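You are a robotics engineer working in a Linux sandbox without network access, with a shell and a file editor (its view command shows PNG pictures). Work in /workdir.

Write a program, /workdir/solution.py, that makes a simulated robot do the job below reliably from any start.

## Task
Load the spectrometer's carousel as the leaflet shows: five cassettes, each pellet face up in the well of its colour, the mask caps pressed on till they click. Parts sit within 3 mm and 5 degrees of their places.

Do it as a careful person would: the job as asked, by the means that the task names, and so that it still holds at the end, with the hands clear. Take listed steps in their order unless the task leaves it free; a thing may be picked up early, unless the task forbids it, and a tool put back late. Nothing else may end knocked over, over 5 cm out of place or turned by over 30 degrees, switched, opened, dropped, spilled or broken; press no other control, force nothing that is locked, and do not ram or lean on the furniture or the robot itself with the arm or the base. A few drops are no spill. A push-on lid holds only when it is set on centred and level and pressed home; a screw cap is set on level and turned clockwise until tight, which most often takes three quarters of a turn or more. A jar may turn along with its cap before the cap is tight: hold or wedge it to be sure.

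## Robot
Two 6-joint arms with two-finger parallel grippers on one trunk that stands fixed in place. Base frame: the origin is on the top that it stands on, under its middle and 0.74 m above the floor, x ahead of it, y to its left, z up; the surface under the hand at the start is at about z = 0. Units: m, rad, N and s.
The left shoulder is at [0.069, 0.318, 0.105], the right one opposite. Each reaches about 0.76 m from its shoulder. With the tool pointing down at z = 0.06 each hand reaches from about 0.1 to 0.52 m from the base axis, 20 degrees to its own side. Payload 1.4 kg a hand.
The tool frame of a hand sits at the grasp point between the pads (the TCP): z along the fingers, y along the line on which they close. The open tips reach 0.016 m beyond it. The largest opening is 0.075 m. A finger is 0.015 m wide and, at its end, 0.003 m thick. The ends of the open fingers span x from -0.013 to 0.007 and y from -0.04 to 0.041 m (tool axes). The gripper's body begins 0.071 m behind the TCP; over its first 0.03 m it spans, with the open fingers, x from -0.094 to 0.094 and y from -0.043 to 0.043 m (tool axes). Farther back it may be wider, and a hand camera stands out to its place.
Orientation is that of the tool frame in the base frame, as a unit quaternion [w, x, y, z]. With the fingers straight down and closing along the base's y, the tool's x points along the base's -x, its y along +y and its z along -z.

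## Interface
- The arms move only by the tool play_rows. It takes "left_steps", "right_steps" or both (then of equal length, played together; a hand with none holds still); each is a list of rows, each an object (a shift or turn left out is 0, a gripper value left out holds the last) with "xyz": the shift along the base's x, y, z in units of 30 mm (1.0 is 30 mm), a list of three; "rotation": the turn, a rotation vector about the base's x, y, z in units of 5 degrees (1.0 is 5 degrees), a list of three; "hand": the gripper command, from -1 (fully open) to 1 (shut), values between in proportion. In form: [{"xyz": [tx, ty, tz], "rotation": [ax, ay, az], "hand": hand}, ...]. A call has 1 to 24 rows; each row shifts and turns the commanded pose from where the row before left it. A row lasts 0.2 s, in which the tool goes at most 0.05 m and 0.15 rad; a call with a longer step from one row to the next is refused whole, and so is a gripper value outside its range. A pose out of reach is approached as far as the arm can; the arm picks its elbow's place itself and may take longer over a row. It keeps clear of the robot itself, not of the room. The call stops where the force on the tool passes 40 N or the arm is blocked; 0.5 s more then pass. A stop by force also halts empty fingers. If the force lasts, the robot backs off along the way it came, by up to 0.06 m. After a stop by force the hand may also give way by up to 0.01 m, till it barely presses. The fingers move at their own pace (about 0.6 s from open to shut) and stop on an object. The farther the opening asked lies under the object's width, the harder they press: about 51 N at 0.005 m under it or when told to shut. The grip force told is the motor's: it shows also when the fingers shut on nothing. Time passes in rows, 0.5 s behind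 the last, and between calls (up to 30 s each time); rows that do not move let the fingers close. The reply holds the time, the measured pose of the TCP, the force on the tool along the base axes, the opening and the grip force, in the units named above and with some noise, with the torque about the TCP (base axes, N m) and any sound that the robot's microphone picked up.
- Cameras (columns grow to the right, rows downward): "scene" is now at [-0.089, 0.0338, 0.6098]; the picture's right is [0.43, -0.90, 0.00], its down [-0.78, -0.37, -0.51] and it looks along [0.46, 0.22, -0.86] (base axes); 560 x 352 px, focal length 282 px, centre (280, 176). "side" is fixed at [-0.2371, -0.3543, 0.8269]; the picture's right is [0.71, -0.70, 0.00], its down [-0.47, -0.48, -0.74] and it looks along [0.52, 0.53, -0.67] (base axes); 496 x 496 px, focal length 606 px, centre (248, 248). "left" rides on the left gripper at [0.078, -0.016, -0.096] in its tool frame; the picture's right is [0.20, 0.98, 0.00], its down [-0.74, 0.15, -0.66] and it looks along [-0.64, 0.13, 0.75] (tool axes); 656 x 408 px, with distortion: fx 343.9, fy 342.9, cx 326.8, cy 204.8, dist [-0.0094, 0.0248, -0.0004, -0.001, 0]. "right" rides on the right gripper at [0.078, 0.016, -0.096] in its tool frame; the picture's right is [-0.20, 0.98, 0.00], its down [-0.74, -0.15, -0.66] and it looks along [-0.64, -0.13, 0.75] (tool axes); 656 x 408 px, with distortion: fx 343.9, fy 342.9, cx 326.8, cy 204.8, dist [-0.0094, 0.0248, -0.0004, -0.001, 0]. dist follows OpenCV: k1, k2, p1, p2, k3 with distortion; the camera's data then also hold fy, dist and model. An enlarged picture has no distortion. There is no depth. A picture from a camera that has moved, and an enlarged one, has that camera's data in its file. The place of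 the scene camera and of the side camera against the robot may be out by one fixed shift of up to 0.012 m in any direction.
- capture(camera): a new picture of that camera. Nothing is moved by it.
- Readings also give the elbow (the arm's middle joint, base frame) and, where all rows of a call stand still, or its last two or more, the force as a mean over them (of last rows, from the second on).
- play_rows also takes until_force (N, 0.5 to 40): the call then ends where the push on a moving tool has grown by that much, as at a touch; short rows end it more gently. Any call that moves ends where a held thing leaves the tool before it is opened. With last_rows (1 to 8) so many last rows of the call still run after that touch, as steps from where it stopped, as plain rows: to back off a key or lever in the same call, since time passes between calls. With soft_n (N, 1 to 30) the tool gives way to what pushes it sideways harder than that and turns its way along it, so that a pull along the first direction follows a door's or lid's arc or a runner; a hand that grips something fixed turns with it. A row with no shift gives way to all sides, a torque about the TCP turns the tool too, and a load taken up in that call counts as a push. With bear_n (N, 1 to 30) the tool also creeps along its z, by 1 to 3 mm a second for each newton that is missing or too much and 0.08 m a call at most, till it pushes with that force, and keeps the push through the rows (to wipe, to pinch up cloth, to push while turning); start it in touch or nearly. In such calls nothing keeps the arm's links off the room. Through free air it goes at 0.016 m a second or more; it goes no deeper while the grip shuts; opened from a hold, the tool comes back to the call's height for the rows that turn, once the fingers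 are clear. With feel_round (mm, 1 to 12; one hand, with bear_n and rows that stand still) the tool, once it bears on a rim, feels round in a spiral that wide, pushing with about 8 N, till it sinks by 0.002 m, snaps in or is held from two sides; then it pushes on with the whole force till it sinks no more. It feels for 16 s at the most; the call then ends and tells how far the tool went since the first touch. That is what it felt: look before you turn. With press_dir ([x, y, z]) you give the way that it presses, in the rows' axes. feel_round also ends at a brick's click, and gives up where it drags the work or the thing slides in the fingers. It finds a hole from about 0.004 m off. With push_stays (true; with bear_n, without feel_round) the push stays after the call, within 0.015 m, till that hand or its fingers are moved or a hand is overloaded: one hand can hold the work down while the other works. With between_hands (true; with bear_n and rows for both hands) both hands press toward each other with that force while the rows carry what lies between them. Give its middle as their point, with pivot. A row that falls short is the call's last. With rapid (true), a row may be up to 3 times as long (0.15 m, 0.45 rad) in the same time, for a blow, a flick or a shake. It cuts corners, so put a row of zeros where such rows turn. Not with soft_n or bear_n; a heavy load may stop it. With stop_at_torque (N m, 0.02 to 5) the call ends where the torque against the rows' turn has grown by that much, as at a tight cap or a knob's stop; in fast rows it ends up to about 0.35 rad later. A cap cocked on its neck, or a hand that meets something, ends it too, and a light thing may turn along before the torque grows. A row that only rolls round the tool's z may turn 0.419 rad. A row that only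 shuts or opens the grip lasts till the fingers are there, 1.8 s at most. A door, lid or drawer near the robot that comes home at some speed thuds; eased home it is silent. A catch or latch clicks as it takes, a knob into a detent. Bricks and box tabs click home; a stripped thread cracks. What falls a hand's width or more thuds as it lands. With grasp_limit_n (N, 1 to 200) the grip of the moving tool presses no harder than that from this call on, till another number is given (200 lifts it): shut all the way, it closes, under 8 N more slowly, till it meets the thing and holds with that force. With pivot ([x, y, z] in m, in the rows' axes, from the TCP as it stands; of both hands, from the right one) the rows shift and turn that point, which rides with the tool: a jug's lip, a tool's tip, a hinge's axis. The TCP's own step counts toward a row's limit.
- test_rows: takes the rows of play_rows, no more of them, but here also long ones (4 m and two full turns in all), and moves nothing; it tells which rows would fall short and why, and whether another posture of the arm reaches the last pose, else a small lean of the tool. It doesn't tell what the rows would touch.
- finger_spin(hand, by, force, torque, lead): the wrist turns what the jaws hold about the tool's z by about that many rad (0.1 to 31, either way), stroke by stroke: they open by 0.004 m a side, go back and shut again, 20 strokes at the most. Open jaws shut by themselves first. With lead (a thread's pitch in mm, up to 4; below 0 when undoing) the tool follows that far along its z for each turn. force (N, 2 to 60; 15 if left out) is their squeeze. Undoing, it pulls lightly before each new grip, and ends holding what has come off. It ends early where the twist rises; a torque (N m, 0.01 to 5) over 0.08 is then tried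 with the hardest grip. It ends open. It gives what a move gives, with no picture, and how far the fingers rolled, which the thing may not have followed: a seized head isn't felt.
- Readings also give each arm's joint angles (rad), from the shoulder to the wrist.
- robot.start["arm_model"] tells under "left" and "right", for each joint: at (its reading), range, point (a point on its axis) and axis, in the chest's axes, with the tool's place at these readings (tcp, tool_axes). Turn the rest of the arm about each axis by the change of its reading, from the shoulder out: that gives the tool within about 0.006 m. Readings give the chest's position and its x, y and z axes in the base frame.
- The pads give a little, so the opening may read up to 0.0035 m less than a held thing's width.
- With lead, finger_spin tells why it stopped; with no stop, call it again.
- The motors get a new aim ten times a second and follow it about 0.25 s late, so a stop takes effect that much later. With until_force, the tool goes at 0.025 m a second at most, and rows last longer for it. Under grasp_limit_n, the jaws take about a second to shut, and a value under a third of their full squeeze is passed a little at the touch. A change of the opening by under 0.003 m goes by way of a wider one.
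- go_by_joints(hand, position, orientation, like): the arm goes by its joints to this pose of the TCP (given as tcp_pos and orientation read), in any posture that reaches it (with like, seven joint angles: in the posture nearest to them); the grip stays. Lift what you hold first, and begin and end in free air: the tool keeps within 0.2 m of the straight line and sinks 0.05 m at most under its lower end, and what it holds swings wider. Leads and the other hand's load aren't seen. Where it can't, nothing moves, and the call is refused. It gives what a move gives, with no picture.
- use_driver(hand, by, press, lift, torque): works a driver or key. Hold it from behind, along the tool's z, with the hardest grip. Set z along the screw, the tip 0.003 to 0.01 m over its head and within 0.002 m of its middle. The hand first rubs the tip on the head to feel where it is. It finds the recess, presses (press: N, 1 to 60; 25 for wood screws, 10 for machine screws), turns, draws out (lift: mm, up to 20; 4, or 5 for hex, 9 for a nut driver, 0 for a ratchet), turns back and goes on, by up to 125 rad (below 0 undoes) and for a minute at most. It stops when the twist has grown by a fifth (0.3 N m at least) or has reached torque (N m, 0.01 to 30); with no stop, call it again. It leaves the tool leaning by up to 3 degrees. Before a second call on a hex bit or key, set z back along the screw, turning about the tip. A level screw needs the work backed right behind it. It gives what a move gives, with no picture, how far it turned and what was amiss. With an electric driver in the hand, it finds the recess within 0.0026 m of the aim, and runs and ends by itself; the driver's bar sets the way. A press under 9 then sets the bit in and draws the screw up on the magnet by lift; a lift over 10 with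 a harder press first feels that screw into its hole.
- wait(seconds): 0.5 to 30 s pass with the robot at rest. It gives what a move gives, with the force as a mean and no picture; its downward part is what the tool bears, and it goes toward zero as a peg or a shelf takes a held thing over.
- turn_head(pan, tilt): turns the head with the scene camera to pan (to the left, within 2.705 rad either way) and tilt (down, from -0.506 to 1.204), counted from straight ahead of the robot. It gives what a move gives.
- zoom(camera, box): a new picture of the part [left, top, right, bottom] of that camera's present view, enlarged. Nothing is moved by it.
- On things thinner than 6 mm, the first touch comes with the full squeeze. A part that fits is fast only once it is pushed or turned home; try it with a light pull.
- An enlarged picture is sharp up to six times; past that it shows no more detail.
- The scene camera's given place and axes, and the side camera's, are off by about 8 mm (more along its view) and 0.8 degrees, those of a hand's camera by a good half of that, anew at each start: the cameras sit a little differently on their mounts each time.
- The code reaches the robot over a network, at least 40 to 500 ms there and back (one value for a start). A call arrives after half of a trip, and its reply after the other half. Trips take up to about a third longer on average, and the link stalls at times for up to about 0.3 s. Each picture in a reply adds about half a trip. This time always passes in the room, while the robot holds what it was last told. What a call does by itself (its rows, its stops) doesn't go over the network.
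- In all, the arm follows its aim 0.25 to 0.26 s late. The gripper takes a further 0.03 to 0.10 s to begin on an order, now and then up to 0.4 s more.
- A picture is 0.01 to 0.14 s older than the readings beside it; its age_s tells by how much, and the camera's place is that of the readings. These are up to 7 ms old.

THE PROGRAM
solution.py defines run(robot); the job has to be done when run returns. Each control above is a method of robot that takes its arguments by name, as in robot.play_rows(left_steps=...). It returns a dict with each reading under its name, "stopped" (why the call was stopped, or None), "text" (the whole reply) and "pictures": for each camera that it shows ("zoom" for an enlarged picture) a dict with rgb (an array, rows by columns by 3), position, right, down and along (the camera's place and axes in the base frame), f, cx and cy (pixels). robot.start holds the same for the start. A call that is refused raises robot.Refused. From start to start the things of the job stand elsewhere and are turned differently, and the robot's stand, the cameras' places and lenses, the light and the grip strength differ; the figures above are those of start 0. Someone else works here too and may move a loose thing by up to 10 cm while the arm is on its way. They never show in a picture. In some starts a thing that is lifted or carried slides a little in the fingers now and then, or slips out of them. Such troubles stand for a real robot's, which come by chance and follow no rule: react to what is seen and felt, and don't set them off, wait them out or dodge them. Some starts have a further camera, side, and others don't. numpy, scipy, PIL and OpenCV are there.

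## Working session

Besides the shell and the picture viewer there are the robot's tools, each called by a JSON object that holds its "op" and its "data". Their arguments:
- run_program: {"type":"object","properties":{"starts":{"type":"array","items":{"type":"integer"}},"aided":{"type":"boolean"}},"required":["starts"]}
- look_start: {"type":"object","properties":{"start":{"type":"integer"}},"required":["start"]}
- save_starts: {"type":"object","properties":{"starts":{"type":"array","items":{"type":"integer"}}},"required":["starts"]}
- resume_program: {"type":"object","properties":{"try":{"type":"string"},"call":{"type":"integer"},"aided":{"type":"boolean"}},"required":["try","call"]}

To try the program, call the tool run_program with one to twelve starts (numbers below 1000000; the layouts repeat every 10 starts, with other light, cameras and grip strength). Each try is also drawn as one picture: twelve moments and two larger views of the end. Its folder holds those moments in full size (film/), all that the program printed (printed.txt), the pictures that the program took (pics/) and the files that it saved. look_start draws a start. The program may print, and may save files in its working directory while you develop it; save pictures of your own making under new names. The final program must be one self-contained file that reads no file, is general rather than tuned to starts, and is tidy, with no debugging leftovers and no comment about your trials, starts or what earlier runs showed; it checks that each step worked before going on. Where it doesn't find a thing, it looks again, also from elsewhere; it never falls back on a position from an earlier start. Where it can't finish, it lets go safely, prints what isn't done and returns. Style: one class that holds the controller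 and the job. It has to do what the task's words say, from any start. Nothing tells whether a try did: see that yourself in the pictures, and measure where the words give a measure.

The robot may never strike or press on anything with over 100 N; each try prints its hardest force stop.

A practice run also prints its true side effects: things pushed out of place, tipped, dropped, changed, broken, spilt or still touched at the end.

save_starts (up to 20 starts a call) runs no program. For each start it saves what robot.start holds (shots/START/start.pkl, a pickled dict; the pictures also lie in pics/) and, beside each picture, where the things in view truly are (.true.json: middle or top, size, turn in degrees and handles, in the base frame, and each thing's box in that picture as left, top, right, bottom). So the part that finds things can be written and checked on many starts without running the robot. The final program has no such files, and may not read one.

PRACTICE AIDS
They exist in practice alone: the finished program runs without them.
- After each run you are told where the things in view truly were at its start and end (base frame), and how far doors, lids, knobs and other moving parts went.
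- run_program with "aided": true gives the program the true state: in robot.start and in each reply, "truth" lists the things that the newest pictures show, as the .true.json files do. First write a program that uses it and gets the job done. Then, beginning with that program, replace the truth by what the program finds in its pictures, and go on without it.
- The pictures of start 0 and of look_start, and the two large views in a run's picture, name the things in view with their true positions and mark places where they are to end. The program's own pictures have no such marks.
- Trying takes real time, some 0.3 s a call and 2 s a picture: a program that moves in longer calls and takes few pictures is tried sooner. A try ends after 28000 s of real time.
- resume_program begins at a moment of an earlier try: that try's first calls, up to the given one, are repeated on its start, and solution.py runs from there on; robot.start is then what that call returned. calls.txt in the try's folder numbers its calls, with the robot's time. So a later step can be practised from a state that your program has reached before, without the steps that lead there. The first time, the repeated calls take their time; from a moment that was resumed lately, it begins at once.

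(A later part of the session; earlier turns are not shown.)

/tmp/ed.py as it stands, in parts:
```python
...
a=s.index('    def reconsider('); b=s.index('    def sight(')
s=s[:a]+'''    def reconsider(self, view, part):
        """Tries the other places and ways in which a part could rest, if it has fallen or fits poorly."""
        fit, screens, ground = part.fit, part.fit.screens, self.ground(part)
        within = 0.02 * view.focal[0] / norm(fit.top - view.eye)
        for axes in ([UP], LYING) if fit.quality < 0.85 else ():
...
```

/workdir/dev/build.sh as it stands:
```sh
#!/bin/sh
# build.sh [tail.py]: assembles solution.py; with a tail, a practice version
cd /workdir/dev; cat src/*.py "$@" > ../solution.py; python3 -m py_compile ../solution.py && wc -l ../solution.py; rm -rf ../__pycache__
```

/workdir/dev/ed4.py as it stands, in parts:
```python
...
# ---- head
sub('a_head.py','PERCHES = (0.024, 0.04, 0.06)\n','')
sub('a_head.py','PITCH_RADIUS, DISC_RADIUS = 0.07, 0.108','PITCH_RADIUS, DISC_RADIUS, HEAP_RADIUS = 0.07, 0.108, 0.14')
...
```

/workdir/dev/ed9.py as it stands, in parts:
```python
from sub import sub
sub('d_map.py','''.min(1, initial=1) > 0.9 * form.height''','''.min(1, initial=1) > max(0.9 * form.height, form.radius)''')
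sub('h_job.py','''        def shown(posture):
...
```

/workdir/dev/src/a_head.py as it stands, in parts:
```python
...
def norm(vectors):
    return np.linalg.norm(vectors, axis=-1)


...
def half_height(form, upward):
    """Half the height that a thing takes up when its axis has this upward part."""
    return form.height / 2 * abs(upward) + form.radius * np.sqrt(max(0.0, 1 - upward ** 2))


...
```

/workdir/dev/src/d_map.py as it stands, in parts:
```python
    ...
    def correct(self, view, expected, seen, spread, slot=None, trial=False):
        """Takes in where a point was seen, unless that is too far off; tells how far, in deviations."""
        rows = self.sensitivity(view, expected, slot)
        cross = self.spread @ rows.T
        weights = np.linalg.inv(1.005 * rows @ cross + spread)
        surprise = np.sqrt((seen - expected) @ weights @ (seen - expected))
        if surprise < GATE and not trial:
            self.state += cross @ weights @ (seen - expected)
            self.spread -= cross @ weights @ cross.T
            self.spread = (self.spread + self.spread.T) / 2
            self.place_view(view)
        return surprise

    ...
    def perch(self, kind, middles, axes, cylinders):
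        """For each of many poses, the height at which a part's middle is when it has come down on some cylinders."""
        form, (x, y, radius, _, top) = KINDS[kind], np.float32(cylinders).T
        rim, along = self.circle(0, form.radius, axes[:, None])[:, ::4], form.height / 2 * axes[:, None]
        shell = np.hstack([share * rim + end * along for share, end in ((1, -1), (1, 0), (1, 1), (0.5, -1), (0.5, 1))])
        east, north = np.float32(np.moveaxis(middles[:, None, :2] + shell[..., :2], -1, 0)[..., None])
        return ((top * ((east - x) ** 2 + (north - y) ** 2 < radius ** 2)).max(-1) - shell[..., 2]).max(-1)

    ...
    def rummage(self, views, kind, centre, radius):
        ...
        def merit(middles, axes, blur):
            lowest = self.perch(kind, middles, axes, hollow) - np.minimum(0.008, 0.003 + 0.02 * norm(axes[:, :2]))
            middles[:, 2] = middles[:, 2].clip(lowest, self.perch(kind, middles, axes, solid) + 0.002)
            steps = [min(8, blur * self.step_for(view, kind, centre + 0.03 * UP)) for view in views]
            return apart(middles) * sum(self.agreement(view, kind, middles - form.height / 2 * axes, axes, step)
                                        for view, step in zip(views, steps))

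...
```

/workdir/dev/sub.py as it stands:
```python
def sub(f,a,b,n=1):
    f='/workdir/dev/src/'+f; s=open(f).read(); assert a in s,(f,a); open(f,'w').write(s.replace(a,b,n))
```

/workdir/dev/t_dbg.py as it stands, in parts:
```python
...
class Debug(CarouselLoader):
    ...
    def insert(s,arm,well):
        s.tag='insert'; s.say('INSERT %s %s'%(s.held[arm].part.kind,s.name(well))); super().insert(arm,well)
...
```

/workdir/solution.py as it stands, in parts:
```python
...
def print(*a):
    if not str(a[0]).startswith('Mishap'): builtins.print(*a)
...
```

```bash
cd /workdir/dev; export OMP_NUM_THREADS=1 OPENBLAS_NUM_THREADS=1
cat > /tmp/p.py <<'E'
import sys; sys.path.insert(0,'/workdir/dev')
from sub import sub
sub('d_map.py','''            lowest = self.perch(kind, middles, axes, hollow) - np.minimum(0.008, 0.003 + 0.02 * norm(axes[:, :2]))
            middles[:, 2] = middles[:, 2].clip(lowest, self.perch(kind, middles, axes, solid) + 0.002)
''','''            sunk = self.perch(kind, middles, axes, hollow) - np.minimum(0.008, 0.003 + 0.02 * norm(axes[:, :2]))
            middles[:, 2] = middles[:, 2].clip(np.maximum(sunk, half_height(form, axes[:, 2]) - 0.002),
                                               self.perch(kind, middles, axes, solid) + 0.002)
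''')
sub('a_head.py','np.sqrt(max(0.0, 1 - upward ** 2))','np.sqrt(np.maximum(0.0, 1 - upward ** 2))')
E
python3 /tmp/p.py
(M=1 python3 u5.py support:041_start90:57,58,59,60,61 support:041_start91:61,62,63,64,65 support:041_start92:48,49,50,51 pellet:041_start93:81,82,83,84,85 support:041_start96:51,52,53,54,55 cap:041_start97:91,92,93,94,95 body:041_start98:34,35,36,37,38 pellet:041_start99:67,68,69,70,71 cap:042_start52:135,136,137,138 support:042_start53:51,52,53,54,55 > /tmp/a.txt 2>&1 &)
M=1 python3 u5.py body:042_start58:26,27,28,29,30:490,190 body:042_start58:38,39,40,41,42:490,190 body:042_start58:66,67,68,69,70:490,190 support:042_start54:58,59,60,61,62 body:042_start55:46,47,48,49,50 cap:042_start57:96,97,98,99,100 support:042_start59:49,50,51,52,53 body:042_start71:85,86,87,88,89 cap:042_start71:166,167,168,169 support:042_start76:85,86,87,88,89; sleep 20; cat /tmp/a.txt
```

```text
body:042_start58:26,27,28,29,30:490,190 10.3s
   truth [(array([498., 189.,  26.]), 28)]
   [537.1 170.6  27.8] tilt 25 az -41 q0.42 s0.55 d8 p | q0.33 s0.28 d5 p | q0.31 s1.00 d6 p | -- | q0.09 s1.00 d12 -
   FOUND plain [491.4 188.6  -0.1] [45. -3. 89.] left cost 10.3 lean 0.50 hold lean 0.97 open 66 0.2s
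body:042_start58:38,39,40,41,42:490,190 9.9s
   truth [(array([498., 189.,  26.]), 28)]
   [492.4 187.7  24.1] tilt 27 az -3 q0.72 s0.92 d2 p | -- | q0.60 s0.88 d1 p | q0.65 s0.84 d2 p | --
   FOUND plain [492.4 187.7  -2. ] [46. -3. 89.] left cost 10.2 lean 0.50 hold lean 0.97 open 66 0.2s
body:042_start58:66,67,68,69,70:490,190 11.7s
   truth [(array([498., 189.,  26.]), 28)]
   [535.2 160.1  28.4] tilt 155 az 130 q0.28 s1.00 d6 p | -- | q0.36 s1.00 d11 p | q0.15 s0.56 d4 p | q0.38 s0.56 d1 p
support:042_start54:58,59,60,61,62 10.5s
   truth [(array([310., 250.,  65.]), 45)]
   [315.9 243.4  64.5] tilt 46 az -169 q0.74 s0.68 d1 p | q0.86 s0.93 d1 p | q0.93 s0.94 d1 p | q0.75 s0.37 d2 - | q0.94 s0.17 d0 -
   FOUND plain [315.9 243.4  36.9] [-71. -14.  69.] left cost 4.1 lean 0.40 hold lean -0.41 open 53 1.5s
body:042_start55:46,47,48,49,50 11.0s
   truth []
   [306.9 -78.   41. ] tilt 178 az 129 q0.63 s0.79 d1 p | q0.83 s0.80 d4 p | q0.78 s0.58 d2 p | q0.68 s0.34 d1 p | q0.75 s0.68 d1 p
   FOUND plain [307.2 -78.1  29.2] [ -1.  -3. 100.] right cost 4.4 lean 0.50 hold lean 0.50 open 66 0.3s
cap:042_start57:96,97,98,99,100 11.5s
   truth []
   [358.8 181.   53. ] tilt 89 az -6 q0.73 s0.47 d4 p | q0.75 s0.99 d1 p | q0.59 s0.90 d1 p | q0.69 s0.84 d1 p | q0.79 s0.92 d2 p
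   FOUND plain [358.8 181.   25.5] [ 99. -11.   1.] left cost 19.2 lean 0.20 hold lean 1.76 open 69 1.2s
support:042_start59:49,50,51,52,53 12.0s
   truth [(array([ 382., -255.,   65.]), 47)]
   [ 380.6 -260.2   65.8] tilt 43 az -129 q0.86 s0.20 d1 - | q0.75 s0.53 d1 p | q0.96 s0.93 d1 p | q0.99 s0.96 d1 p | q0.64 s0.86 d1 p
   FOUND plain [ 380.7 -257.9   39.3] [-43. -58.  69.] right cost 4.3 lean 0.70 hold lean -0.11 open 53 1.4s
body:042_start71:85,86,87,88,89 12.7s
   truth [(array([424., 201.,  42.]), 0)]
   [416.2 198.5  43.8] tilt 5 az 161 q0.86 s0.91 d2 p | q0.92 s0.97 d2 p | q0.92 s1.00 d1 p | q0.90 s0.92 d2 p | q0.91 s0.93 d2 p
   FOUND plain [416.2 198.5  25.7] [ -8.   3. 100.] left cost 5.0 lean 0.60 hold lean 0.60 open 66 0.2s
cap:042_start71:166,167,168,169 9.5s
   truth []
   [452.5 207.5  56.1] tilt 101 az 147 q0.92 s0.92 d2 p | q0.86 s0.94 d2 p | q0.66 s0.94 d2 p | q0.84 s0.68 d1 p
   FOUND plain [453.  207.1  24.1] [-81.  57. -16.] left cost 13.8 lean 0.50 hold lean -1.24 open 69 0.9s
support:042_start76:85,86,87,88,89 11.2s
   truth [(array([371., 203.,  65.]), 48)]
   [365.3 206.2  63.7] tilt 48 az 179 q0.57 s0.91 d5 p | q0.94 s0.29 d2 - | q0.56 s0.15 d1 - | q0.95 s0.70 d2 p | q0.77 s0.96 d2 p
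   FOUND plain [365.3 206.2  36.2] [-74.   2.  67.] left cost 4.0 lean 0.50 hold lean -0.34 open 53 1.1s
support:041_start90:57,58,59,60,61 10.9s
   truth [(array([289., 364.,  65.]), 44)]
   [297.8 357.   69.7] tilt 43 az -138 -- | -- | q0.92 s0.12 d1 - | q0.98 s0.91 d6 p | q0.80 s0.87 d6 p
   FOUND plain [298.5 362.2  33.1] [-56. -43.  71.] left cost 4.1 lean 0.30 hold lean -0.49 open 53 0.2s
support:041_start91:61,62,63,64,65 11.3s
   truth [(array([445., 190.,  45.]), 91)]
   [444.9 181.5  45.3] tilt 89 az 66 q0.66 s0.85 d6 p | q0.81 s0.49 d2 p | q0.91 s0.30 d12 p | q0.61 s0.53 d3 p | q1.00 s0.26 d1 p
   FOUND plain [447.4 182.4  21.9] [-40. -92.  -3.] left cost 9.6 lean 0.80 hold lean -0.80 open 53 2.0s
support:041_start92:48,49,50,51 10.3s
   truth [(array([414., 209.,  44.]), 172)]
   [404.7 203.4  44.5] tilt 169 az -2 q0.72 s0.89 d1 p | q0.66 s0.79 d3 p | q0.74 s0.87 d1 p | q0.74 s0.91 d1 p
   FOUND plain [404.7 203.4  21.6] [ 20.  -1. -98.] left cost 18.9 lean 1.00 hold lean -2.34 open 53 0.3s
pellet:041_start93:81,82,83,84,85 7.9s
   truth []
   [364.8 343.2  66. ] tilt 15 az -147 q0.93 s0.47 d7 b | q0.76 s0.95 d4 b | q0.73 s0.96 d5 b | q0.82 s0.86 d4 b | q0.75 s0.96 d7 b
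   FOUND black [365.1 344.   62. ] [  0.   0. 100.] left cost 4.0 lean 0.30 hold lean 0.30 open 45 0.2s
support:041_start96:51,52,53,54,55 11.1s
   truth [(array([382., 250.,  43.]), 83)]
   [379.4 251.4  44.5] tilt 83 az 179 q0.70 s0.95 d1 p | q0.69 s0.92 d1 p | q1.00 s0.28 d1 p | q1.00 s0.18 d1 p | --
   FOUND plain [379.4 251.4  23. ] [-99.   2.  11.] left cost 16.4 lean 0.90 hold lean -0.56 open 46 1.0s
cap:041_start97:91,92,93,94,95 12.3s
   truth []
   [369.6 132.2  68.5] tilt 13 az -90 q0.45 s0.98 d6 p | q0.49 s0.98 d7 p | q0.53 s0.90 d6 p | q0.27 s0.29 d3 p | --
   FOUND plain [372.9 123.6  46. ] [  0.   0. 100.] left cost 4.3 lean 0.40 hold lean 0.40 open 69 0.3s
body:041_start98:34,35,36,37,38 13.3s
   truth []
   [414.7 191.4  66.1] tilt 28 az 175 q0.09 s0.65 d8 p | q0.35 s0.84 d10 p | q0.60 s0.62 d11 p | q0.37 s0.77 d10 p | q0.16 s0.84 d9 p
   FOUND plain [295.8 167.2  22. ] [  0.   0. 100.] left cost 4.3 lean 0.30 hold lean 0.30 open 66 0.3s
pellet:041_start99:67,68,69,70,71 9.7s
   truth [(array([ 438., -213.,   32.]), 180)]
   [ 440.  -211.2   31.3] tilt 17 az -81 q0.85 s0.46 d1 - | q0.82 s0.39 d3 w | q0.90 s0.35 d2 w | -- | q0.88 s0.60 d3 w
   FOUND green [ 440.  -211.2   21.6] [ -5.  29. -95.] right cost 19.6 lean 0.70 hold lean -2.14 open 45 0.3s
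cap:042_start52:135,136,137,138 9.5s
   truth []
   [379.8 249.6  62.8] tilt 3 az -30 q0.85 s0.98 d2 p | q0.80 s0.99 d2 p | q0.82 s0.66 d4 p | q0.75 s0.57 d6 p
   FOUND plain [380.9 248.8  46. ] [  0.   0. 100.] left cost 4.1 lean 0.30 hold lean 0.30 open 69 0.2s
support:042_start53:51,52,53,54,55 10.1s
   truth [(array([369., 345.,  65.]), 55)]
   [366.6 341.2  66.3] tilt 56 az 127 q0.96 s0.68 d1 p | q0.82 s0.47 d2 p | q0.67 s0.91 d3 p | q0.76 s0.42 d3 p | q0.58 s0.18 d0 p
   FOUND plain [366.7 341.   37.9] [-49.  62.  62.] left cost 4.6 lean 0.60 hold lean -0.31 open 53 1.8s
```

```bash
cd /workdir/dev; export OMP_NUM_THREADS=1 OPENBLAS_NUM_THREADS=1
grep -A8 "perched" ../runs/042_start55/trace.txt | cut -c1-170; grep -A8 "perched" ../runs/041_start97/trace.txt | cut -c1-170; M=6 python3 u5.py cap:041_start97:91,92,93,94,95;  python3 tv.py 041_start97 91 92 93 -d
```

```text
[264 v50]   perched body in 5 views: ['body[306.6 -79. ]~[-0.  0. -1.] z 26 axis [  -4.    1. -100.]'] 15s
[264 v50] PICK right body[306.6 -79. ]~[-0.  0. -1.] cost 17.0 lean 1.00 open 66 q [ 40. -18. 156. -13.  -2.  -2.] ASIDE axis [-0.  0. -1.]
[264 v50]   lookouts [array([-0. , -0. , 64.9]), array([-45.5,   7.1,  64.9]), array([ -0.1, -46.1,  64.9])] 0.4s
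[270 v51]   look right seen 6 new [] lost [] missing []
[270 v51]   sight [0. 0. 0.] q 0.72 truth[310. -83.  46.] tilt 0
[271 v51]   settle [-0.1 -1.7 -0.9] -> [-0.1 -1.7 -0.9] in 0
[272 v51]   settle [-0.9 -0.2 -0.2] -> [-0.9 -0.2 -0.2] in 0
[274 v51]   held w 51.3 foot err [-0.8 -0.   0.9]
[274 v51] ASIDE
[698 v86]   perched cap in 5 views: [] 14s
[698 v86] EXPLORE ['cap']
[704 v87]   look left seen 6 new [] lost [] missing ['cap']
[704 v87] EXPLORE ['cap']
[709 v88]   look left seen 2 new [] lost [] missing ['cap']
[709 v88] EXPLORE ['cap']
[709 v88] OVERLOOK
[714 v89]   look left seen 8 new ['cap[293.3  60.9]~[-0. -0. -1.]'] lost [] missing []
[714 v89] PICK left cap[224.3 107.6] cost 0.5 lean 0.40 open 69 q [-47. -14. 140.  32.   2.   2.]
--
[756 v95]   perched cap in 5 views: ['cap[383.1  98.4]~[-0.4  0.9  0.3] z 39 axis [-36.  87.  33.]'] 13s
[756 v95] PICK left cap[383.1  98.4]~[-0.4  0.9  0.3] cost 4.5 lean 0.60 open 69 q [-22.   3. 116.  33.  21.  31.] ASIDE axis [-0.4  0.9  0.3]
[756 v95]   lookouts [array([-0. ,  0. , 54.8]), array([-15.8,  25.5,  94.8]), array([13.9, 43.9, 54.8])] 0.2s
[763 v96]   look left seen 2 new [] lost [] missing []
[763 v96]   sight [0. 0. 0.] q 0.59 truth[375. 133.  63.] tilt 0
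[764 v96]   settle [ 1.2  0.9 -1. ] -> [ 1.2  0.9 -1. ] in 0
[769 v96]   settle [-0.4 -0.5 -1.1] -> [-0.2 -0.6  0.9] in 4
[772 v96]   held w 53.4 foot err [ 1.1 -0.   0.6]
[772 v96] ASIDE
cap:041_start97:91,92,93,94,95 11.0s
   truth []
   [369.6 132.2  68.5] tilt 13 az -90 q0.45 s0.98 d6 p | q0.49 s0.98 d7 p | q0.53 s0.90 d6 p | q0.27 s0.29 d3 p | --
   [378.  111.1  68.6] tilt 71 az 112 q0.63 s0.73 d5 p | q0.61 s0.69 d3 p | q0.56 s0.76 d5 p | q1.00 s0.16 d11 p | --
   [377.8 111.2  69.5] tilt 72 az 113 q0.61 s0.73 d5 p | q0.62 s0.69 d3 p | q0.56 s0.76 d5 p | q1.00 s0.16 d11 p | --
   [373.  134.3  63.2] tilt 161 az 70 q0.39 s0.90 d9 p | q0.29 s0.94 d3 p | q0.29 s0.84 d9 p | q0.34 s0.34 d4 - | --
   [365.8 129.8  73.7] tilt 168 az -160 q0.31 s0.97 d8 p | q0.29 s0.96 d4 p | q0.35 s0.89 d2 p | q0.43 s0.22 d4 - | --
   [377.7 106.3  65.3] tilt 75 az 106 q0.63 s0.73 d9 p | q0.64 s0.67 d9 p | q0.55 s0.76 d10 p | -- | --
   FOUND plain [372.9 123.6  46. ] [  0.   0. 100.] left cost 4.3 lean 0.40 hold lean 0.40 open 69 0.2s
```

View /tmp/a.png

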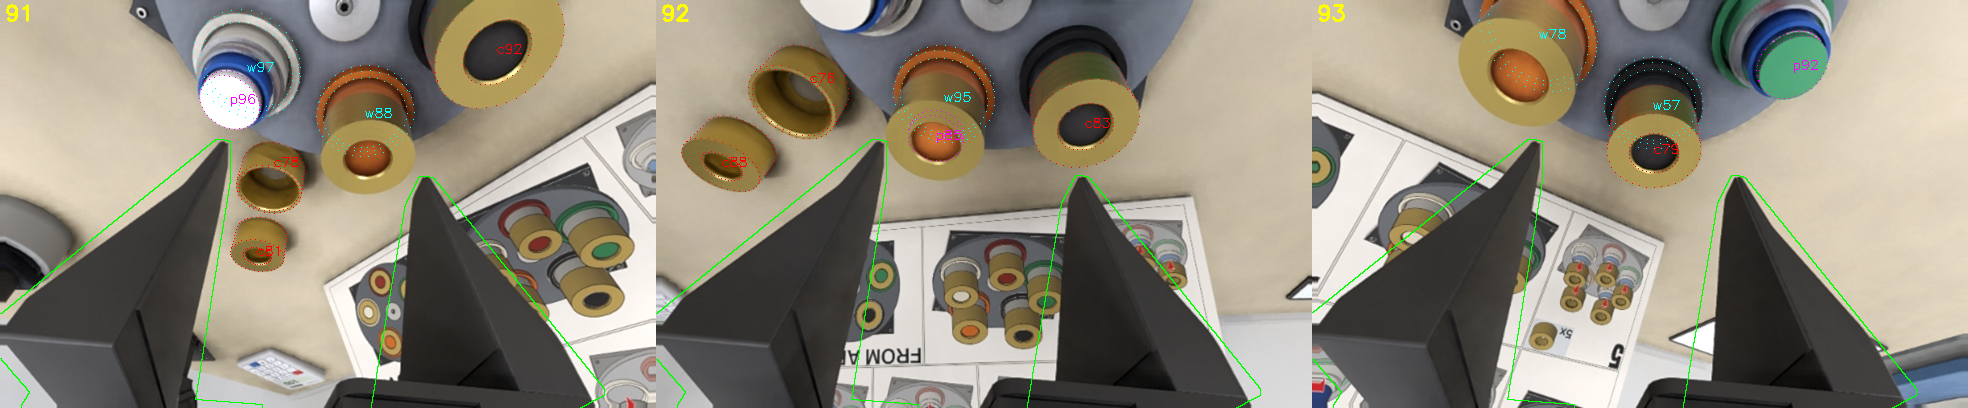

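```bash
cd /workdir/dev; cp -r src src_v9; ./build.sh; cat > lint.py <<'E'
import ast,re,builtins,symtable
s=open('/workdir/solution.py').read(); t=ast.parse(s)
names=[n.id for n in ast.walk(t) if isinstance(n,ast.Name) and isinstance(n.ctx,ast.Load)]
attrs=[n.attr for n in ast.walk(t) if isinstance(n,ast.Attribute) and isinstance(n.ctx,ast.Load)]
top=symtable.symtable(s,'s','exec')
G={x.get_name() for x in top.get_symbols() if x.is_assigned() or x.is_imported()}
print('unused globals',[g for g in G if g not in names])
cls=[n for n in t.body if isinstance(n,ast.ClassDef)]
print('unused methods',[f.name for f in cls[0].body if isinstance(f,ast.FunctionDef) and f.name not in attrs])
print('attrs stored never read',{n.attr for n in ast.walk(t) if isinstance(n,ast.Attribute) and isinstance(n.ctx,ast.Store)}-set(attrs))
print('record fields never read',{k.arg for n in ast.walk(t) if isinstance(n,ast.Call) and getattr(n.func,'id','') in('Record','shape') for k in n.keywords}-set(attrs)-set(names))
def walk(tb):
    for x in tb.get_symbols():
        if x.is_global() and x.is_referenced() and x.get_name() not in G and not hasattr(builtins,x.get_name()): print('undefined',x.get_name(),tb.get_name())
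    for c in tb.get_children(): walk(c)
walk(top)
for f in ast.walk(t):
    if isinstance(f,ast.FunctionDef):
        st={n.id for n in ast.walk(f) if isinstance(n,ast.Name) and isinstance(n.ctx,ast.Store)}|{a.arg for a in f.args.args}
        ld={n.id for n in ast.walk(f) if isinstance(n,ast.Name) and isinstance(n.ctx,ast.Load)}
        if st-ld-{'_'}: print('unused local',f.name,st-ld-{'_'})
print('longest',max(map(len,s.split('\n'))),sum(len(l)>125 for l in s.split('\n')))
print([w for w in('truth','open(','pickle','debug','trial','start 0') if w in s])
E
python3 lint.py
```

```text
2017 ../solution.py
unused globals ['run']
unused methods ['__init__']
attrs stored never read set()
record fields never read {None}
undefined self top
undefined thing top
longest 127 5
['trial']
```

```bash
cd /workdir/dev; sed -i 's/trial=/probe=/g; s/not trial/not probe/' src/d_map.py; grep -n "trial\|probe" src/*.py t_*.py | head; ./build.sh; cp ../solution.py clean_v9.py; cp src/* src_v9/; cat fin.py
```

```text
src/d_map.py:57:    def correct(self, view, expected, seen, spread, slot=None, probe=False):
src/d_map.py:63:        if surprise < GATE and not probe:
src/d_map.py:169:            fit.surprise = self.correct(view, top, fit.top, fit.spread, thing.slot, probe=True)
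2017 ../solution.py
"""fin.py run: last truth of each start (aided)"""
from ld import *
for d in sorted(glob.glob('/workdir/runs/%s_*'%sys.argv[1])):
    start,E=logs(os.path.basename(d)); last={}
    out=[]
    for e in E[-12:]:
        if len(e['truth'])>=len(out): out=e['truth']
    z={}
    for t in out: z.setdefault(t['name'].split()[-1],[]).append(round(t['centre'][2]*1e3))
    print(os.path.basename(d),z)
```

{"op": "run_program", "data": {"starts": [100,101,102,103,104,105,106,107,108,109]}}

```text
start 100: the program ran to its end; ended at 1077 s after 658 calls; force stops 0; side effects: none; picture: runs/043_start100/film.png
truly, at the start (base frame, m): cassette body middle [0.195, 0.449, 0.016], turned 84.0 degrees; pellet support middle [0.309, 0.548, 0.02], turned -110.0 degrees; red ore pellet middle [0.114, 0.092, 0.006], turned -127.0 degrees; cassette body middle [0.311, 0.653, 0.016], turned -99.0 degrees; pellet support middle [0.454, 0.652, 0.02], turned -24.0 degrees; white ore pellet middle [0.342, -0.016, 0.006], turned -166.0 degrees; cassette body middle [0.219, 0.687, 0.016], turned -163.0 degrees; pellet support middle [0.114, 0.51, 0.02], turned 167.0 degrees; orange ore pellet middle [0.449, 0.301, 0.006], turned -168.0 degrees; cassette body middle [0.304, 0.471, 0.016], turned -119.0 degrees; pellet support middle [0.433, 0.72, 0.02], turned 152.0 degrees; black ore pellet middle [0.242, 0.046, 0.006], turned 112.0 degrees; cassette body middle [0.399, 0.473, 0.016], turned 77.0 degrees; pellet support middle [0.281, 0.769, 0.02], turned 156.0 degrees; green ore pellet middle [0.314, 0.178, 0.006], turned 65.0 degrees; mask cap middle [0.145, 0.175, 0.015], turned 150.0 degrees
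truly, at the end (base frame, m): cassette body middle [0.371, 0.259, 0.038], turned 5.0 degrees; pellet support middle [0.372, 0.34, 0.046], turned -160.0 degrees; red ore pellet middle [0.244, 0.301, 0.068], turned -38.0 degrees; cassette body middle [0.245, 0.3, 0.038], turned -128.0 degrees; pellet support middle [0.293, 0.367, 0.046], turned -40.0 degrees; white ore pellet middle [0.293, 0.234, 0.068], turned -134.0 degrees; cassette body middle [0.293, 0.367, 0.038], turned 143.0 degrees; pellet support middle [0.371, 0.259, 0.046], turned 68.0 degrees; orange ore pellet middle [0.371, 0.259, 0.068], turned -177.0 degrees; cassette body middle [0.372, 0.341, 0.038], turned -169.0 degrees; pellet support middle [0.245, 0.301, 0.046], turned 141.0 degrees; black ore pellet middle [0.371, 0.34, 0.068], turned 176.0 degrees; cassette body middle [0.293, 0.234, 0.038], turned 31.0 degrees; pellet support middle [0.293, 0.234, 0.046], turned 81.0 degrees; green ore pellet middle [0.294, 0.368, 0.068], turned 162.0 degrees; mask cap middle [0.371, 0.259, 0.062], turned 164.0 degrees
Mishap: the pellet didn't go in
Mishap: the pellet in the green well doesn't sit right

start 101: the program ran to its end; ended at 1429 s after 863 calls; force stops 0; side effects: none; picture: runs/043_start101/film.png
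truly, at the start (base frame, m): cassette body middle [0.451, 0.387, 0.016], turned -122.0 degrees; pellet support middle [0.513, 0.569, 0.02], turned 114.0 degrees; red ore pellet middle [0.134, -0.252, 0.006], turned -136.0 degrees; cassette body middle [0.82, 0.413, 0.016], turned 171.0 degrees; pellet support middle [0.612, 0.2, 0.02], turned 144.0 degrees; white ore pellet middle [0.106, -0.053, 0.006], turned 104.0 degrees; cassette body middle [0.652, 0.47, 0.016], turned -3.0 degrees; pellet support middle [0.788, 0.568, 0.02], turned -37.0 degrees; orange ore pellet middle [0.237, 0.076, 0.006], turned 21.0 degrees; cassette body middle [0.608, 0.398, 0.016], turned 137.0 degrees; pellet support middle [0.591, 0.275, 0.02], turned -29.0 degrees; black ore pellet middle [0.318, 0.093, 0.006], turned 32.0 degrees; cassette body middle [0.504, 0.316, 0.016], turned 171.0 degrees; pellet support middle [0.709, 0.351, 0.02], turned 109.0 degrees; green ore pellet middle [0.337, -0.19, 0.006], turned 119.0 degrees; mask cap middle [0.301, 0.243, 0.015], turned -34.0 degrees
truly, at the end (base frame, m): cassette body middle [0.504, 0.191, 0.038], turned -148.0 degrees; pellet support middle [0.504, 0.191, 0.046], turned 70.0 degrees; red ore pellet middle [0.385, 0.251, 0.068], turned 1.0 degrees; cassette body middle [0.385, 0.251, 0.038], turned 171.0 degrees; pellet support middle [0.467, 0.264, 0.046], turned 149.0 degrees; white ore pellet middle [0.373, 0.17, 0.068], turned 154.0 degrees; cassette body middle [0.372, 0.17, 0.038], turned -40.0 degrees; pellet support middle [0.384, 0.251, 0.046], turned -59.0 degrees; orange ore pellet middle [0.445, 0.133, 0.068], turned 50.0 degrees; cassette body middle [0.467, 0.264, 0.038], turned 131.0 degrees; pellet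 support middle [0.445, 0.133, 0.046], turned -50.0 degrees; black ore pellet middle [0.504, 0.19, 0.068], turned 57.0 degrees; cassette body middle [0.445, 0.133, 0.038], turned 96.0 degrees; pellet support middle [0.373, 0.171, 0.046], turned 67.0 degrees; green ore pellet middle [0.467, 0.264, 0.068], turned 174.0 degrees; mask cap middle [0.445, 0.133, 0.062], turned 6.0 degrees
Mishap: a support isn't where it was
Mishap: the left arm stopped: it fell short
Mishap: the left arm stopped: it fell short

start 102: the program ran to its end; ended at 1564 s after 835 calls; force stops 0; side effects: none; picture: runs/043_start102/film.png
truly, at the start (base frame, m): cassette body middle [0.491, 0.39, 0.016], turned 141.0 degrees; pellet support middle [0.673, 0.416, 0.02], turned -112.0 degrees; red ore pellet middle [0.04, 0.082, 0.006], turned -123.0 degrees; cassette body middle [0.586, 0.338, 0.016], turned 1.0 degrees; pellet support middle [0.822, 0.387, 0.02], turned -79.0 degrees; white ore pellet middle [0.206, 0.106, 0.006], turned 102.0 degrees; cassette body middle [0.629, 0.494, 0.016], turned -2.0 degrees; pellet support middle [0.733, 0.472, 0.02], turned -177.0 degrees; orange ore pellet middle [0.316, -0.218, 0.006], turned 108.0 degrees; cassette body middle [0.691, 0.564, 0.016], turned -112.0 degrees; pellet support middle [0.713, 0.303, 0.02], turned -52.0 degrees; black ore pellet middle [0.298, -0.096, 0.006], turned 139.0 degrees; cassette body middle [0.327, 0.395, 0.016], turned -43.0 degrees; pellet support middle [0.58, 0.156, 0.02], turned -56.0 degrees; green ore pellet middle [0.347, 0.118, 0.006], turned -7.0 degrees; mask cap middle [0.29, 0.261, 0.015], turned 153.0 degrees
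truly, at the end (base frame, m): cassette body middle [0.445, 0.132, 0.038], turned 106.0 degrees; pellet support middle [0.445, 0.133, 0.046], turned -156.0 degrees; red ore pellet middle [0.385, 0.251, 0.068], turned 2.0 degrees; cassette body middle [0.466, 0.264, 0.038], turned -8.0 degrees; pellet support middle [0.385, 0.251, 0.046], turned -111.0 degrees; white ore pellet middle [0.372, 0.171, 0.068], turned 132.0 degrees; cassette body middle [0.372, 0.17, 0.038], turned -62.0 degrees; pellet support middle [0.372, 0.171, 0.046], turned 136.0 degrees; orange ore pellet middle [0.445, 0.132, 0.068], turned 147.0 degrees; cassette body middle [0.385, 0.251, 0.038], turned -154.0 degrees; pellet support middle [0.466, 0.265, 0.046], turned -68.0 degrees; black ore pellet middle [0.505, 0.19, 0.068], turned -177.0 degrees; cassette body middle [0.504, 0.19, 0.038], turned -75.0 degrees; pellet support middle [0.505, 0.19, 0.046], turned -45.0 degrees; green ore pellet middle [0.467, 0.265, 0.068], turned -61.0 degrees; mask cap middle [0.445, 0.132, 0.062], turned 149.0 degrees

start 103: the program ran to its end; ended at 1336 s after 741 calls; force stops 0; side effects: none; picture: runs/043_start103/film.png
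truly, at the start (base frame, m): cassette body middle [0.194, 0.365, 0.016], turned -26.0 degrees; pellet support middle [0.441, 0.525, 0.02], turned -146.0 degrees; red ore pellet middle [0.422, -0.185, 0.006], turned 162.0 degrees; cassette body middle [0.448, 0.783, 0.016], turned -156.0 degrees; pellet support middle [0.161, 0.725, 0.02], turned 68.0 degrees; white ore pellet middle [0.218, -0.112, 0.006], turned 110.0 degrees; cassette body middle [0.135, 0.606, 0.016], turned 175.0 degrees; pellet support middle [0.223, 0.591, 0.02], turned 104.0 degrees; orange ore pellet middle [0.259, 0.141, 0.006], turned 3.0 degrees; cassette body middle [0.417, 0.676, 0.016], turned -33.0 degrees; pellet support middle [0.455, 0.345, 0.02], turned -125.0 degrees; black ore pellet middle [0.282, 0.038, 0.006], turned 122.0 degrees; cassette body middle [0.304, 0.731, 0.016], turned 36.0 degrees; pellet support middle [0.265, 0.518, 0.02], turned 138.0 degrees; green ore pellet middle [0.416, -0.116, 0.006], turned -11.0 degrees; mask cap middle [0.133, -0.086, 0.015], turned -51.0 degrees
truly, at the end (base frame, m): cassette body middle [0.371, 0.341, 0.038], turned 3.0 degrees; pellet support middle [0.292, 0.367, 0.046], turned -170.0 degrees; red ore pellet middle [0.244, 0.3, 0.068], turned -93.0 degrees; cassette body middle [0.244, 0.3, 0.038], turned 172.0 degrees; pellet support middle [0.244, 0.3, 0.046], turned 9.0 degrees; white ore pellet middle [0.293, 0.234, 0.068], turned 155.0 degrees; cassette body middle [0.371, 0.259, 0.038], turned 99.0 degrees; pellet support middle [0.371, 0.342, 0.046], turned 49.0 degrees; orange ore pellet middle [0.371, 0.259, 0.068], turned 26.0 degrees; cassette body middle [0.293, 0.366, 0.038], turned -64.0 degrees; pellet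 support middle [0.293, 0.233, 0.046], turned -149.0 degrees; black ore pellet middle [0.371, 0.342, 0.068], turned -180.0 degrees; cassette body middle [0.293, 0.233, 0.038], turned -42.0 degrees; pellet support middle [0.371, 0.259, 0.046], turned 81.0 degrees; green ore pellet middle [0.293, 0.367, 0.068], turned 65.0 degrees; mask cap middle [0.371, 0.341, 0.062], turned 28.0 degrees

start 104: the program ran to its end; ended at 1182 s after 748 calls; force stops 0; side effects: none; picture: runs/043_start104/film.png
truly, at the start (base frame, m): cassette body middle [0.487, 0.138, 0.016], turned 78.0 degrees; pellet support middle [0.51, 0.416, 0.02], turned 150.0 degrees; red ore pellet middle [0.069, -0.05, 0.006], turned 84.0 degrees; cassette body middle [0.41, 0.365, 0.016], turned -16.0 degrees; pellet support middle [0.673, 0.582, 0.02], turned 164.0 degrees; white ore pellet middle [0.199, 0.202, 0.006], turned -130.0 degrees; cassette body middle [0.212, 0.292, 0.016], turned 48.0 degrees; pellet support middle [0.674, 0.412, 0.02], turned -19.0 degrees; orange ore pellet middle [0.369, -0.151, 0.006], turned -176.0 degrees; cassette body middle [0.743, 0.47, 0.016], turned 125.0 degrees; pellet support middle [0.424, 0.515, 0.02], turned 150.0 degrees; black ore pellet middle [-0.117, -0.034, 0.006], turned 142.0 degrees; cassette body middle [0.406, 0.008, 0.016], turned 118.0 degrees; pellet support middle [0.515, 0.247, 0.02], turned -28.0 degrees; green ore pellet middle [0.065, 0.113, 0.006], turned 155.0 degrees; mask cap middle [0.179, -0.216, 0.015], turned -4.0 degrees
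truly, at the end (base frame, m): cassette body middle [0.301, 0.17, 0.038], turned 70.0 degrees; pellet support middle [0.395, 0.264, 0.046], turned 130.0 degrees; red ore pellet middle [0.314, 0.251, 0.068], turned -98.0 degrees; cassette body middle [0.375, 0.132, 0.038], turned -55.0 degrees; pellet support middle [0.315, 0.25, 0.046], turned 128.0 degrees; white ore pellet middle [0.302, 0.17, 0.068], turned -153.0 degrees; cassette body middle [0.433, 0.19, 0.038], turned 3.0 degrees; orange ore pellet middle [0.375, 0.132, 0.068], turned -152.0 degrees; cassette body middle [0.314, 0.25, 0.038], turned 137.0 degrees; pellet support middle [0.433, 0.19, 0.046], turned 102.0 degrees; black ore pellet middle [0.433, 0.189, 0.068], turned -175.0 degrees; cassette body middle [0.395, 0.264, 0.038], turned 153.0 degrees; pellet support middle [0.375, 0.132, 0.046], turned -49.0 degrees; green ore pellet middle [0.395, 0.264, 0.068], turned -150.0 degrees; mask cap middle [0.314, 0.25, 0.062], turned 73.0 degrees; mask cap middle [0.375, 0.132, 0.062], turned 31.0 degrees

start 105: the program ran to its end; ended at 1276 s after 772 calls; force stops 0; side effects: none; picture: runs/043_start105/film.png
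truly, at the start (base frame, m): cassette body middle [0.28, -0.021, 0.016], turned -41.0 degrees; pellet support middle [0.261, 0.077, 0.02], turned -42.0 degrees; red ore pellet middle [0.503, -0.113, 0.006], turned -25.0 degrees; cassette body middle [0.04, -0.109, 0.016], turned 48.0 degrees; pellet support middle [0.156, 0.025, 0.02], turned -171.0 degrees; white ore pellet middle [0.53, -0.179, 0.006], turned 70.0 degrees; cassette body middle [0.182, -0.217, 0.016], turned -176.0 degrees; pellet support middle [0.101, -0.068, 0.02], turned -6.0 degrees; orange ore pellet middle [0.754, -0.403, 0.006], turned 28.0 degrees; cassette body middle [-0.042, 0.202, 0.016], turned -137.0 degrees; pellet support middle [0.19, 0.096, 0.02], turned -86.0 degrees; black ore pellet middle [0.566, -0.515, 0.006], turned 117.0 degrees; cassette body middle [0.401, 0.018, 0.016], turned -13.0 degrees; pellet support middle [0.277, 0.194, 0.02], turned -131.0 degrees; green ore pellet middle [0.602, -0.23, 0.006], turned 12.0 degrees; mask cap middle [0.634, -0.311, 0.015], turned 24.0 degrees
truly, at the end (base frame, m): cassette body middle [0.395, -0.193, 0.038], turned -135.0 degrees; pellet support middle [0.302, -0.098, 0.046], turned -65.0 degrees; red ore pellet middle [0.314, -0.18, 0.068], turned -23.0 degrees; cassette body middle [0.375, -0.062, 0.038], turned 20.0 degrees; pellet support middle [0.375, -0.062, 0.046], turned 153.0 degrees; white ore pellet middle [0.395, -0.193, 0.068], turned 73.0 degrees; cassette body middle [0.433, -0.12, 0.038], turned -144.0 degrees; pellet support middle [0.433, -0.121, 0.046], turned -60.0 degrees; orange ore pellet middle [0.433, -0.121, 0.068], turned 61.0 degrees; cassette body middle [0.314, -0.18, 0.038], turned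 128.0 degrees; pellet support middle [0.395, -0.193, 0.046], turned -139.0 degrees; black ore pellet middle [0.375, -0.062, 0.068], turned 177.0 degrees; cassette body middle [0.302, -0.099, 0.038], turned -27.0 degrees; pellet support middle [0.314, -0.18, 0.046], turned -171.0 degrees; green ore pellet middle [0.302, -0.099, 0.068], turned 44.0 degrees; mask cap middle [0.302, -0.099, 0.062], turned 74.0 degrees
Mishap: the right arm stopped: it fell short
Mishap: the right arm stopped: it fell short
Mishap: right hand would fall short: row 10, 11, 12 (row 10: the arm would meet the other arm; short by 0.004 m and 0.0 rad; no clear posture reaches the last pose from here; it does with the tool turned by [0.209, -0.017, -0.157] rad about the base axes)

start 106: the program ran to its end; ended at 1693 s after 998 calls; force stops 0; side effects: none; picture: runs/043_start106/film.png
truly, at the start (base frame, m): cassette body middle [0.273, 0.176, 0.016], turned -175.0 degrees; pellet support middle [0.442, 0.566, 0.02], turned -66.0 degrees; red ore pellet middle [0.074, 0.163, 0.006], turned 74.0 degrees; cassette body middle [0.28, 0.402, 0.016], turned 62.0 degrees; pellet support middle [0.575, 0.374, 0.02], turned 90.0 degrees; white ore pellet middle [0.242, -0.14, 0.006], turned -152.0 degrees; cassette body middle [0.442, 0.401, 0.016], turned -156.0 degrees; pellet support middle [0.674, 0.576, 0.02], turned 82.0 degrees; orange ore pellet middle [0.434, 0.145, 0.006], turned -119.0 degrees; cassette body middle [0.634, 0.678, 0.016], turned -78.0 degrees; pellet support middle [0.675, 0.379, 0.02], turned -158.0 degrees; black ore pellet middle [0.117, 0.352, 0.006], turned 141.0 degrees; cassette body middle [0.499, 0.228, 0.016], turned -15.0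 degrees; pellet support middle [0.629, 0.491, 0.02], turned 38.0 degrees; green ore pellet middle [0.166, 0.136, 0.006], turned -70.0 degrees; mask cap middle [-0.035, -0.105, 0.015], turned 86.0 degrees
truly, at the end (base frame, m): cassette body middle [0.396, 0.334, 0.038], turned 150.0 degrees; pellet support middle [0.302, 0.241, 0.046], turned 18.0 degrees; red ore pellet middle [0.315, 0.322, 0.068], turned 159.0 degrees; cassette body middle [0.433, 0.261, 0.038], turned 72.0 degrees; pellet support middle [0.433, 0.261, 0.046], turned 57.0 degrees; white ore pellet middle [0.302, 0.241, 0.068], turned -99.0 degrees; cassette body middle [0.375, 0.203, 0.038], turned 162.0 degrees; pellet support middle [0.315, 0.322, 0.046], turned 42.0 degrees; orange ore pellet middle [0.375, 0.203, 0.068], turned -93.0 degrees; cassette body middle [0.301, 0.24, 0.038], turned -154.0 degrees; pellet support middle [0.375, 0.203, 0.046], turned 145.0 degrees; black ore pellet middle [0.433, 0.261, 0.068], turned 55.0 degrees; cassette body middle [0.314, 0.322, 0.038], turned 9.0 degrees; pellet support middle [0.396, 0.335, 0.046], turned 5.0 degrees; green ore pellet middle [0.396, 0.335, 0.068], turned -40.0 degrees; mask cap middle [0.301, 0.24, 0.062], turned 115.0 degrees
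Mishap: the left arm stopped: stopped in row 9 (left hand): the held thing left the tool; the commanded pose is now the measured one
Mishap: a support lies otherwise than it seemed
Mishap: the left arm stopped: stopped in row 8 (left hand): the held thing left the tool; the commanded pose is now the measured one
Mishap: left hand would fall short: row 17 (row 17: the arm would meet the robot's body; short by 0.013 m and 0.122 rad; no clear posture reaches the last pose from here)
Mishap: the left arm stopped: it fell short

start 107: the program ran to its end; ended at 1216 s after 747 calls; force stops 0; side effects: none; picture: runs/043_start107/film.png
truly, at the start (base frame, m): cassette body middle [0.606, 0.481, 0.016], turned 118.0 degrees; pellet support middle [0.448, 0.366, 0.02], turned -158.0 degrees; red ore pellet middle [0.132, -0.046, 0.006], turned -164.0 degrees; cassette body middle [0.231, 0.319, 0.016], turned -90.0 degrees; pellet support middle [0.561, 0.395, 0.02], turned 1.0 degrees; white ore pellet middle [0.328, 0.016, 0.006], turned -135.0 degrees; cassette body middle [0.77, 0.451, 0.016], turned 2.0 degrees; pellet support middle [0.719, 0.526, 0.02], turned -74.0 degrees; orange ore pellet middle [0.016, 0.149, 0.006], turned 92.0 degrees; cassette body middle [0.343, 0.43, 0.016], turned 108.0 degrees; pellet support middle [0.572, 0.297, 0.02], turned -118.0 degrees; black ore pellet middle [0.222, -0.153, 0.006], turned -81.0 degrees; cassette body middle [0.662, 0.31, 0.016], turned -43.0 degrees; pellet support middle [0.513, 0.445, 0.02], turned 57.0 degrees; green ore pellet middle [-0.121, 0.007, 0.006], turned -11.0 degrees; mask cap middle [0.226, 0.115, 0.015], turned 123.0 degrees
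truly, at the end (base frame, m): cassette body middle [0.395, 0.264, 0.038], turned 95.0 degrees; pellet support middle [0.433, 0.192, 0.046], turned 175.0 degrees; red ore pellet middle [0.132, -0.046, 0.006], turned -164.0 degrees; cassette body middle [0.434, 0.191, 0.038], turned -145.0 degrees; pellet support middle [0.396, 0.264, 0.046], turned -17.0 degrees; white ore pellet middle [0.328, 0.016, 0.006], turned -135.0 degrees; cassette body middle [0.314, 0.251, 0.038], turned -27.0 degrees; pellet support middle [0.588, 0.541, 0.019], turned 35.0 degrees; orange ore pellet middle [0.016, 0.149, 0.006], turned 92.0 degrees; cassette body middle [0.375, 0.133, 0.038], turned 56.0 degrees; pellet support middle [0.302, 0.17, 0.046], turned -146.0 degrees; black ore pellet middle [0.222, -0.153, 0.006], turned -81.0 degrees; cassette body middle [0.301, 0.17, 0.038], turned -72.0 degrees; pellet support middle [0.376, 0.133, 0.046], turned 21.0 degrees; green ore pellet middle [-0.121, 0.007, 0.006], turned -11.0 degrees; mask cap middle [0.226, 0.115, 0.015], turned 123.0 degrees
Mishap: the left arm stopped: stopped in row 9 (left hand): the held thing left the tool; the commanded pose is now the measured one
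Mishap: a support lies otherwise than it seemed
Mishap: no hand can get at a support
Mishap: no hand can get at a support
Mishap: no hand can get at a support
Mishap: no hand can get at a support
Mishap: no hand can get at a support
Mishap: no hand can get at a support
Mishap: no hand can get at a support
Mishap: no hand can get at a support
Not done: the green well lacks its pellet, cap.
Not done: the black well lacks its pellet, cap.
Not done: the orange well lacks its pellet, cap.
Not done: the white well lacks its pellet, cap.
Not done: the red well lacks its support, pellet, cap.

start 108: the program ran to its end; ended at 1093 s after 696 calls; force stops 0; side effects: none; picture: runs/043_start108/film.png
truly, at the start (base frame, m): cassette body middle [0.641, 0.25, 0.016], turned -101.0 degrees; pellet support middle [0.63, 0.521, 0.02], turned -52.0 degrees; red ore pellet middle [0.309, -0.166, 0.006], turned 40.0 degrees; cassette body middle [0.316, 0.47, 0.016], turned 99.0 degrees; pellet support middle [0.414, 0.33, 0.02], turned -101.0 degrees; white ore pellet middle [0.554, 0.163, 0.006], turned 5.0 degrees; cassette body middle [0.44, 0.466, 0.016], turned -106.0 degrees; pellet support middle [0.631, 0.419, 0.02], turned 160.0 degrees; orange ore pellet middle [0.157, 0.138, 0.006], turned -121.0 degrees; cassette body middle [0.499, 0.392, 0.016], turned -58.0 degrees; pellet support middle [0.517, 0.226, 0.02], turned 103.0 degrees; black ore pellet middle [0.262, -0.22, 0.006], turned -10.0 degrees; cassette body middle [0.758, 0.478, 0.016], turned 167.0 degrees; pellet support middle [0.234, 0.33, 0.02], turned -135.0 degrees; green ore pellet middle [0.089, -0.054, 0.006], turned -47.0 degrees; mask cap middle [0.242, 0.085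, 0.015], turned 85.0 degrees
truly, at the end (base frame, m): cassette body middle [0.302, 0.169, 0.038], turned -122.0 degrees; pellet support middle [0.301, 0.169, 0.046], turned -105.0 degrees; red ore pellet middle [0.315, 0.251, 0.068], turned 92.0 degrees; cassette body middle [0.433, 0.191, 0.038], turned 45.0 degrees; pellet support middle [0.376, 0.133, 0.046], turned -176.0 degrees; white ore pellet middle [0.301, 0.169, 0.068], turned 28.0 degrees; cassette body middle [0.375, 0.133, 0.038], turned -160.0 degrees; pellet support middle [0.315, 0.251, 0.046], turned 118.0 degrees; orange ore pellet middle [0.376, 0.133, 0.068], turned -106.0 degrees; cassette body middle [0.395, 0.264, 0.038], turned -86.0 degrees; pellet support middle [0.395, 0.263, 0.046], turned 108.0 degrees; black ore pellet middle [0.433, 0.191, 0.068], turned 42.0 degrees; cassette body middle [0.314, 0.251, 0.038], turned 143.0 degrees; pellet support middle [0.433, 0.191, 0.046], turned 166.0 degrees; green ore pellet middle [0.395, 0.263, 0.068], turned 47.0 degrees; mask cap middle [0.375, 0.133, 0.062], turned 128.0 degrees
Mishap: a body isn't where it was
Mishap: the hand doesn't come to rest at a support
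Mishap: left hand would fall short: row 15 (row 15: the arm would meet the other arm; short by 0.005 m and 0.0 rad; another posture of the arm reaches the last pose)

start 109: the program ran to its end; ended at 1425 s after 771 calls; force stops 0; side effects: none; picture: runs/043_start109/film.png
truly, at the start (base frame, m): cassette body middle [0.239, -0.263, 0.016], turned 149.0 degrees; pellet support middle [0.219, 0.138, 0.02], turned 23.0 degrees; red ore pellet middle [0.678, -0.571, 0.006], turned -56.0 degrees; cassette body middle [0.207, -0.1, 0.016], turned -57.0 degrees; pellet support middle [0.37, -0.086, 0.02], turned -95.0 degrees; white ore pellet middle [0.401, -0.348, 0.006], turned -28.0 degrees; cassette body middle [0.416, 0.006, 0.016], turned -19.0 degrees; pellet support middle [0.297, -0.154, 0.02], turned 31.0 degrees; orange ore pellet middle [0.529, -0.29, 0.006], turned -101.0 degrees; cassette body middle [0.114, 0.115, 0.016], turned -51.0 degrees; pellet support middle [0.541, -0.131, 0.02], turned 22.0 degrees; black ore pellet middle [0.434, -0.505, 0.006], turned 132.0 degrees; cassette body middle [0.283, 0.084, 0.016], turned -135.0 degrees; pellet support middle [0.139, 0.023, 0.02], turned -152.0 degrees; green ore pellet middle [0.614, -0.217, 0.006], turned 161.0 degrees; mask cap middle [0.536, -0.552, 0.015], turned 150.0 degrees
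truly, at the end (base frame, m): cassette body middle [0.503, -0.191, 0.038], turned -178.0 degrees; pellet support middle [0.372, -0.17, 0.046], turned -26.0 degrees; red ore pellet middle [0.386, -0.25, 0.068], turned -15.0 degrees; cassette body middle [0.445, -0.132, 0.038], turned -78.0 degrees; pellet support middle [0.466, -0.263, 0.046], turned -125.0 degrees; white ore pellet middle [0.466, -0.264, 0.068], turned -45.0 degrees; cassette body middle [0.385, -0.251, 0.038], turned -41.0 degrees; pellet support middle [0.503, -0.191, 0.046], turned 23.0 degrees; orange ore pellet middle [0.504, -0.19, 0.068], turned -48.0 degrees; cassette body middle [0.466, -0.263, 0.038], turned -140.0 degrees; pellet support middle [0.385, -0.251, 0.046], turned 0.0 degrees; black ore pellet middle [0.445, -0.132, 0.068], turned -175.0 degrees; cassette body middle [0.372, -0.17, 0.038], turned 175.0 degrees; pellet support middle [0.445, -0.132, 0.046], turned 154.0 degrees; green ore pellet middle [0.372, -0.171, 0.068], turned 135.0 degrees; mask cap middle [0.503, -0.191, 0.062], turned -168.0 degrees
```

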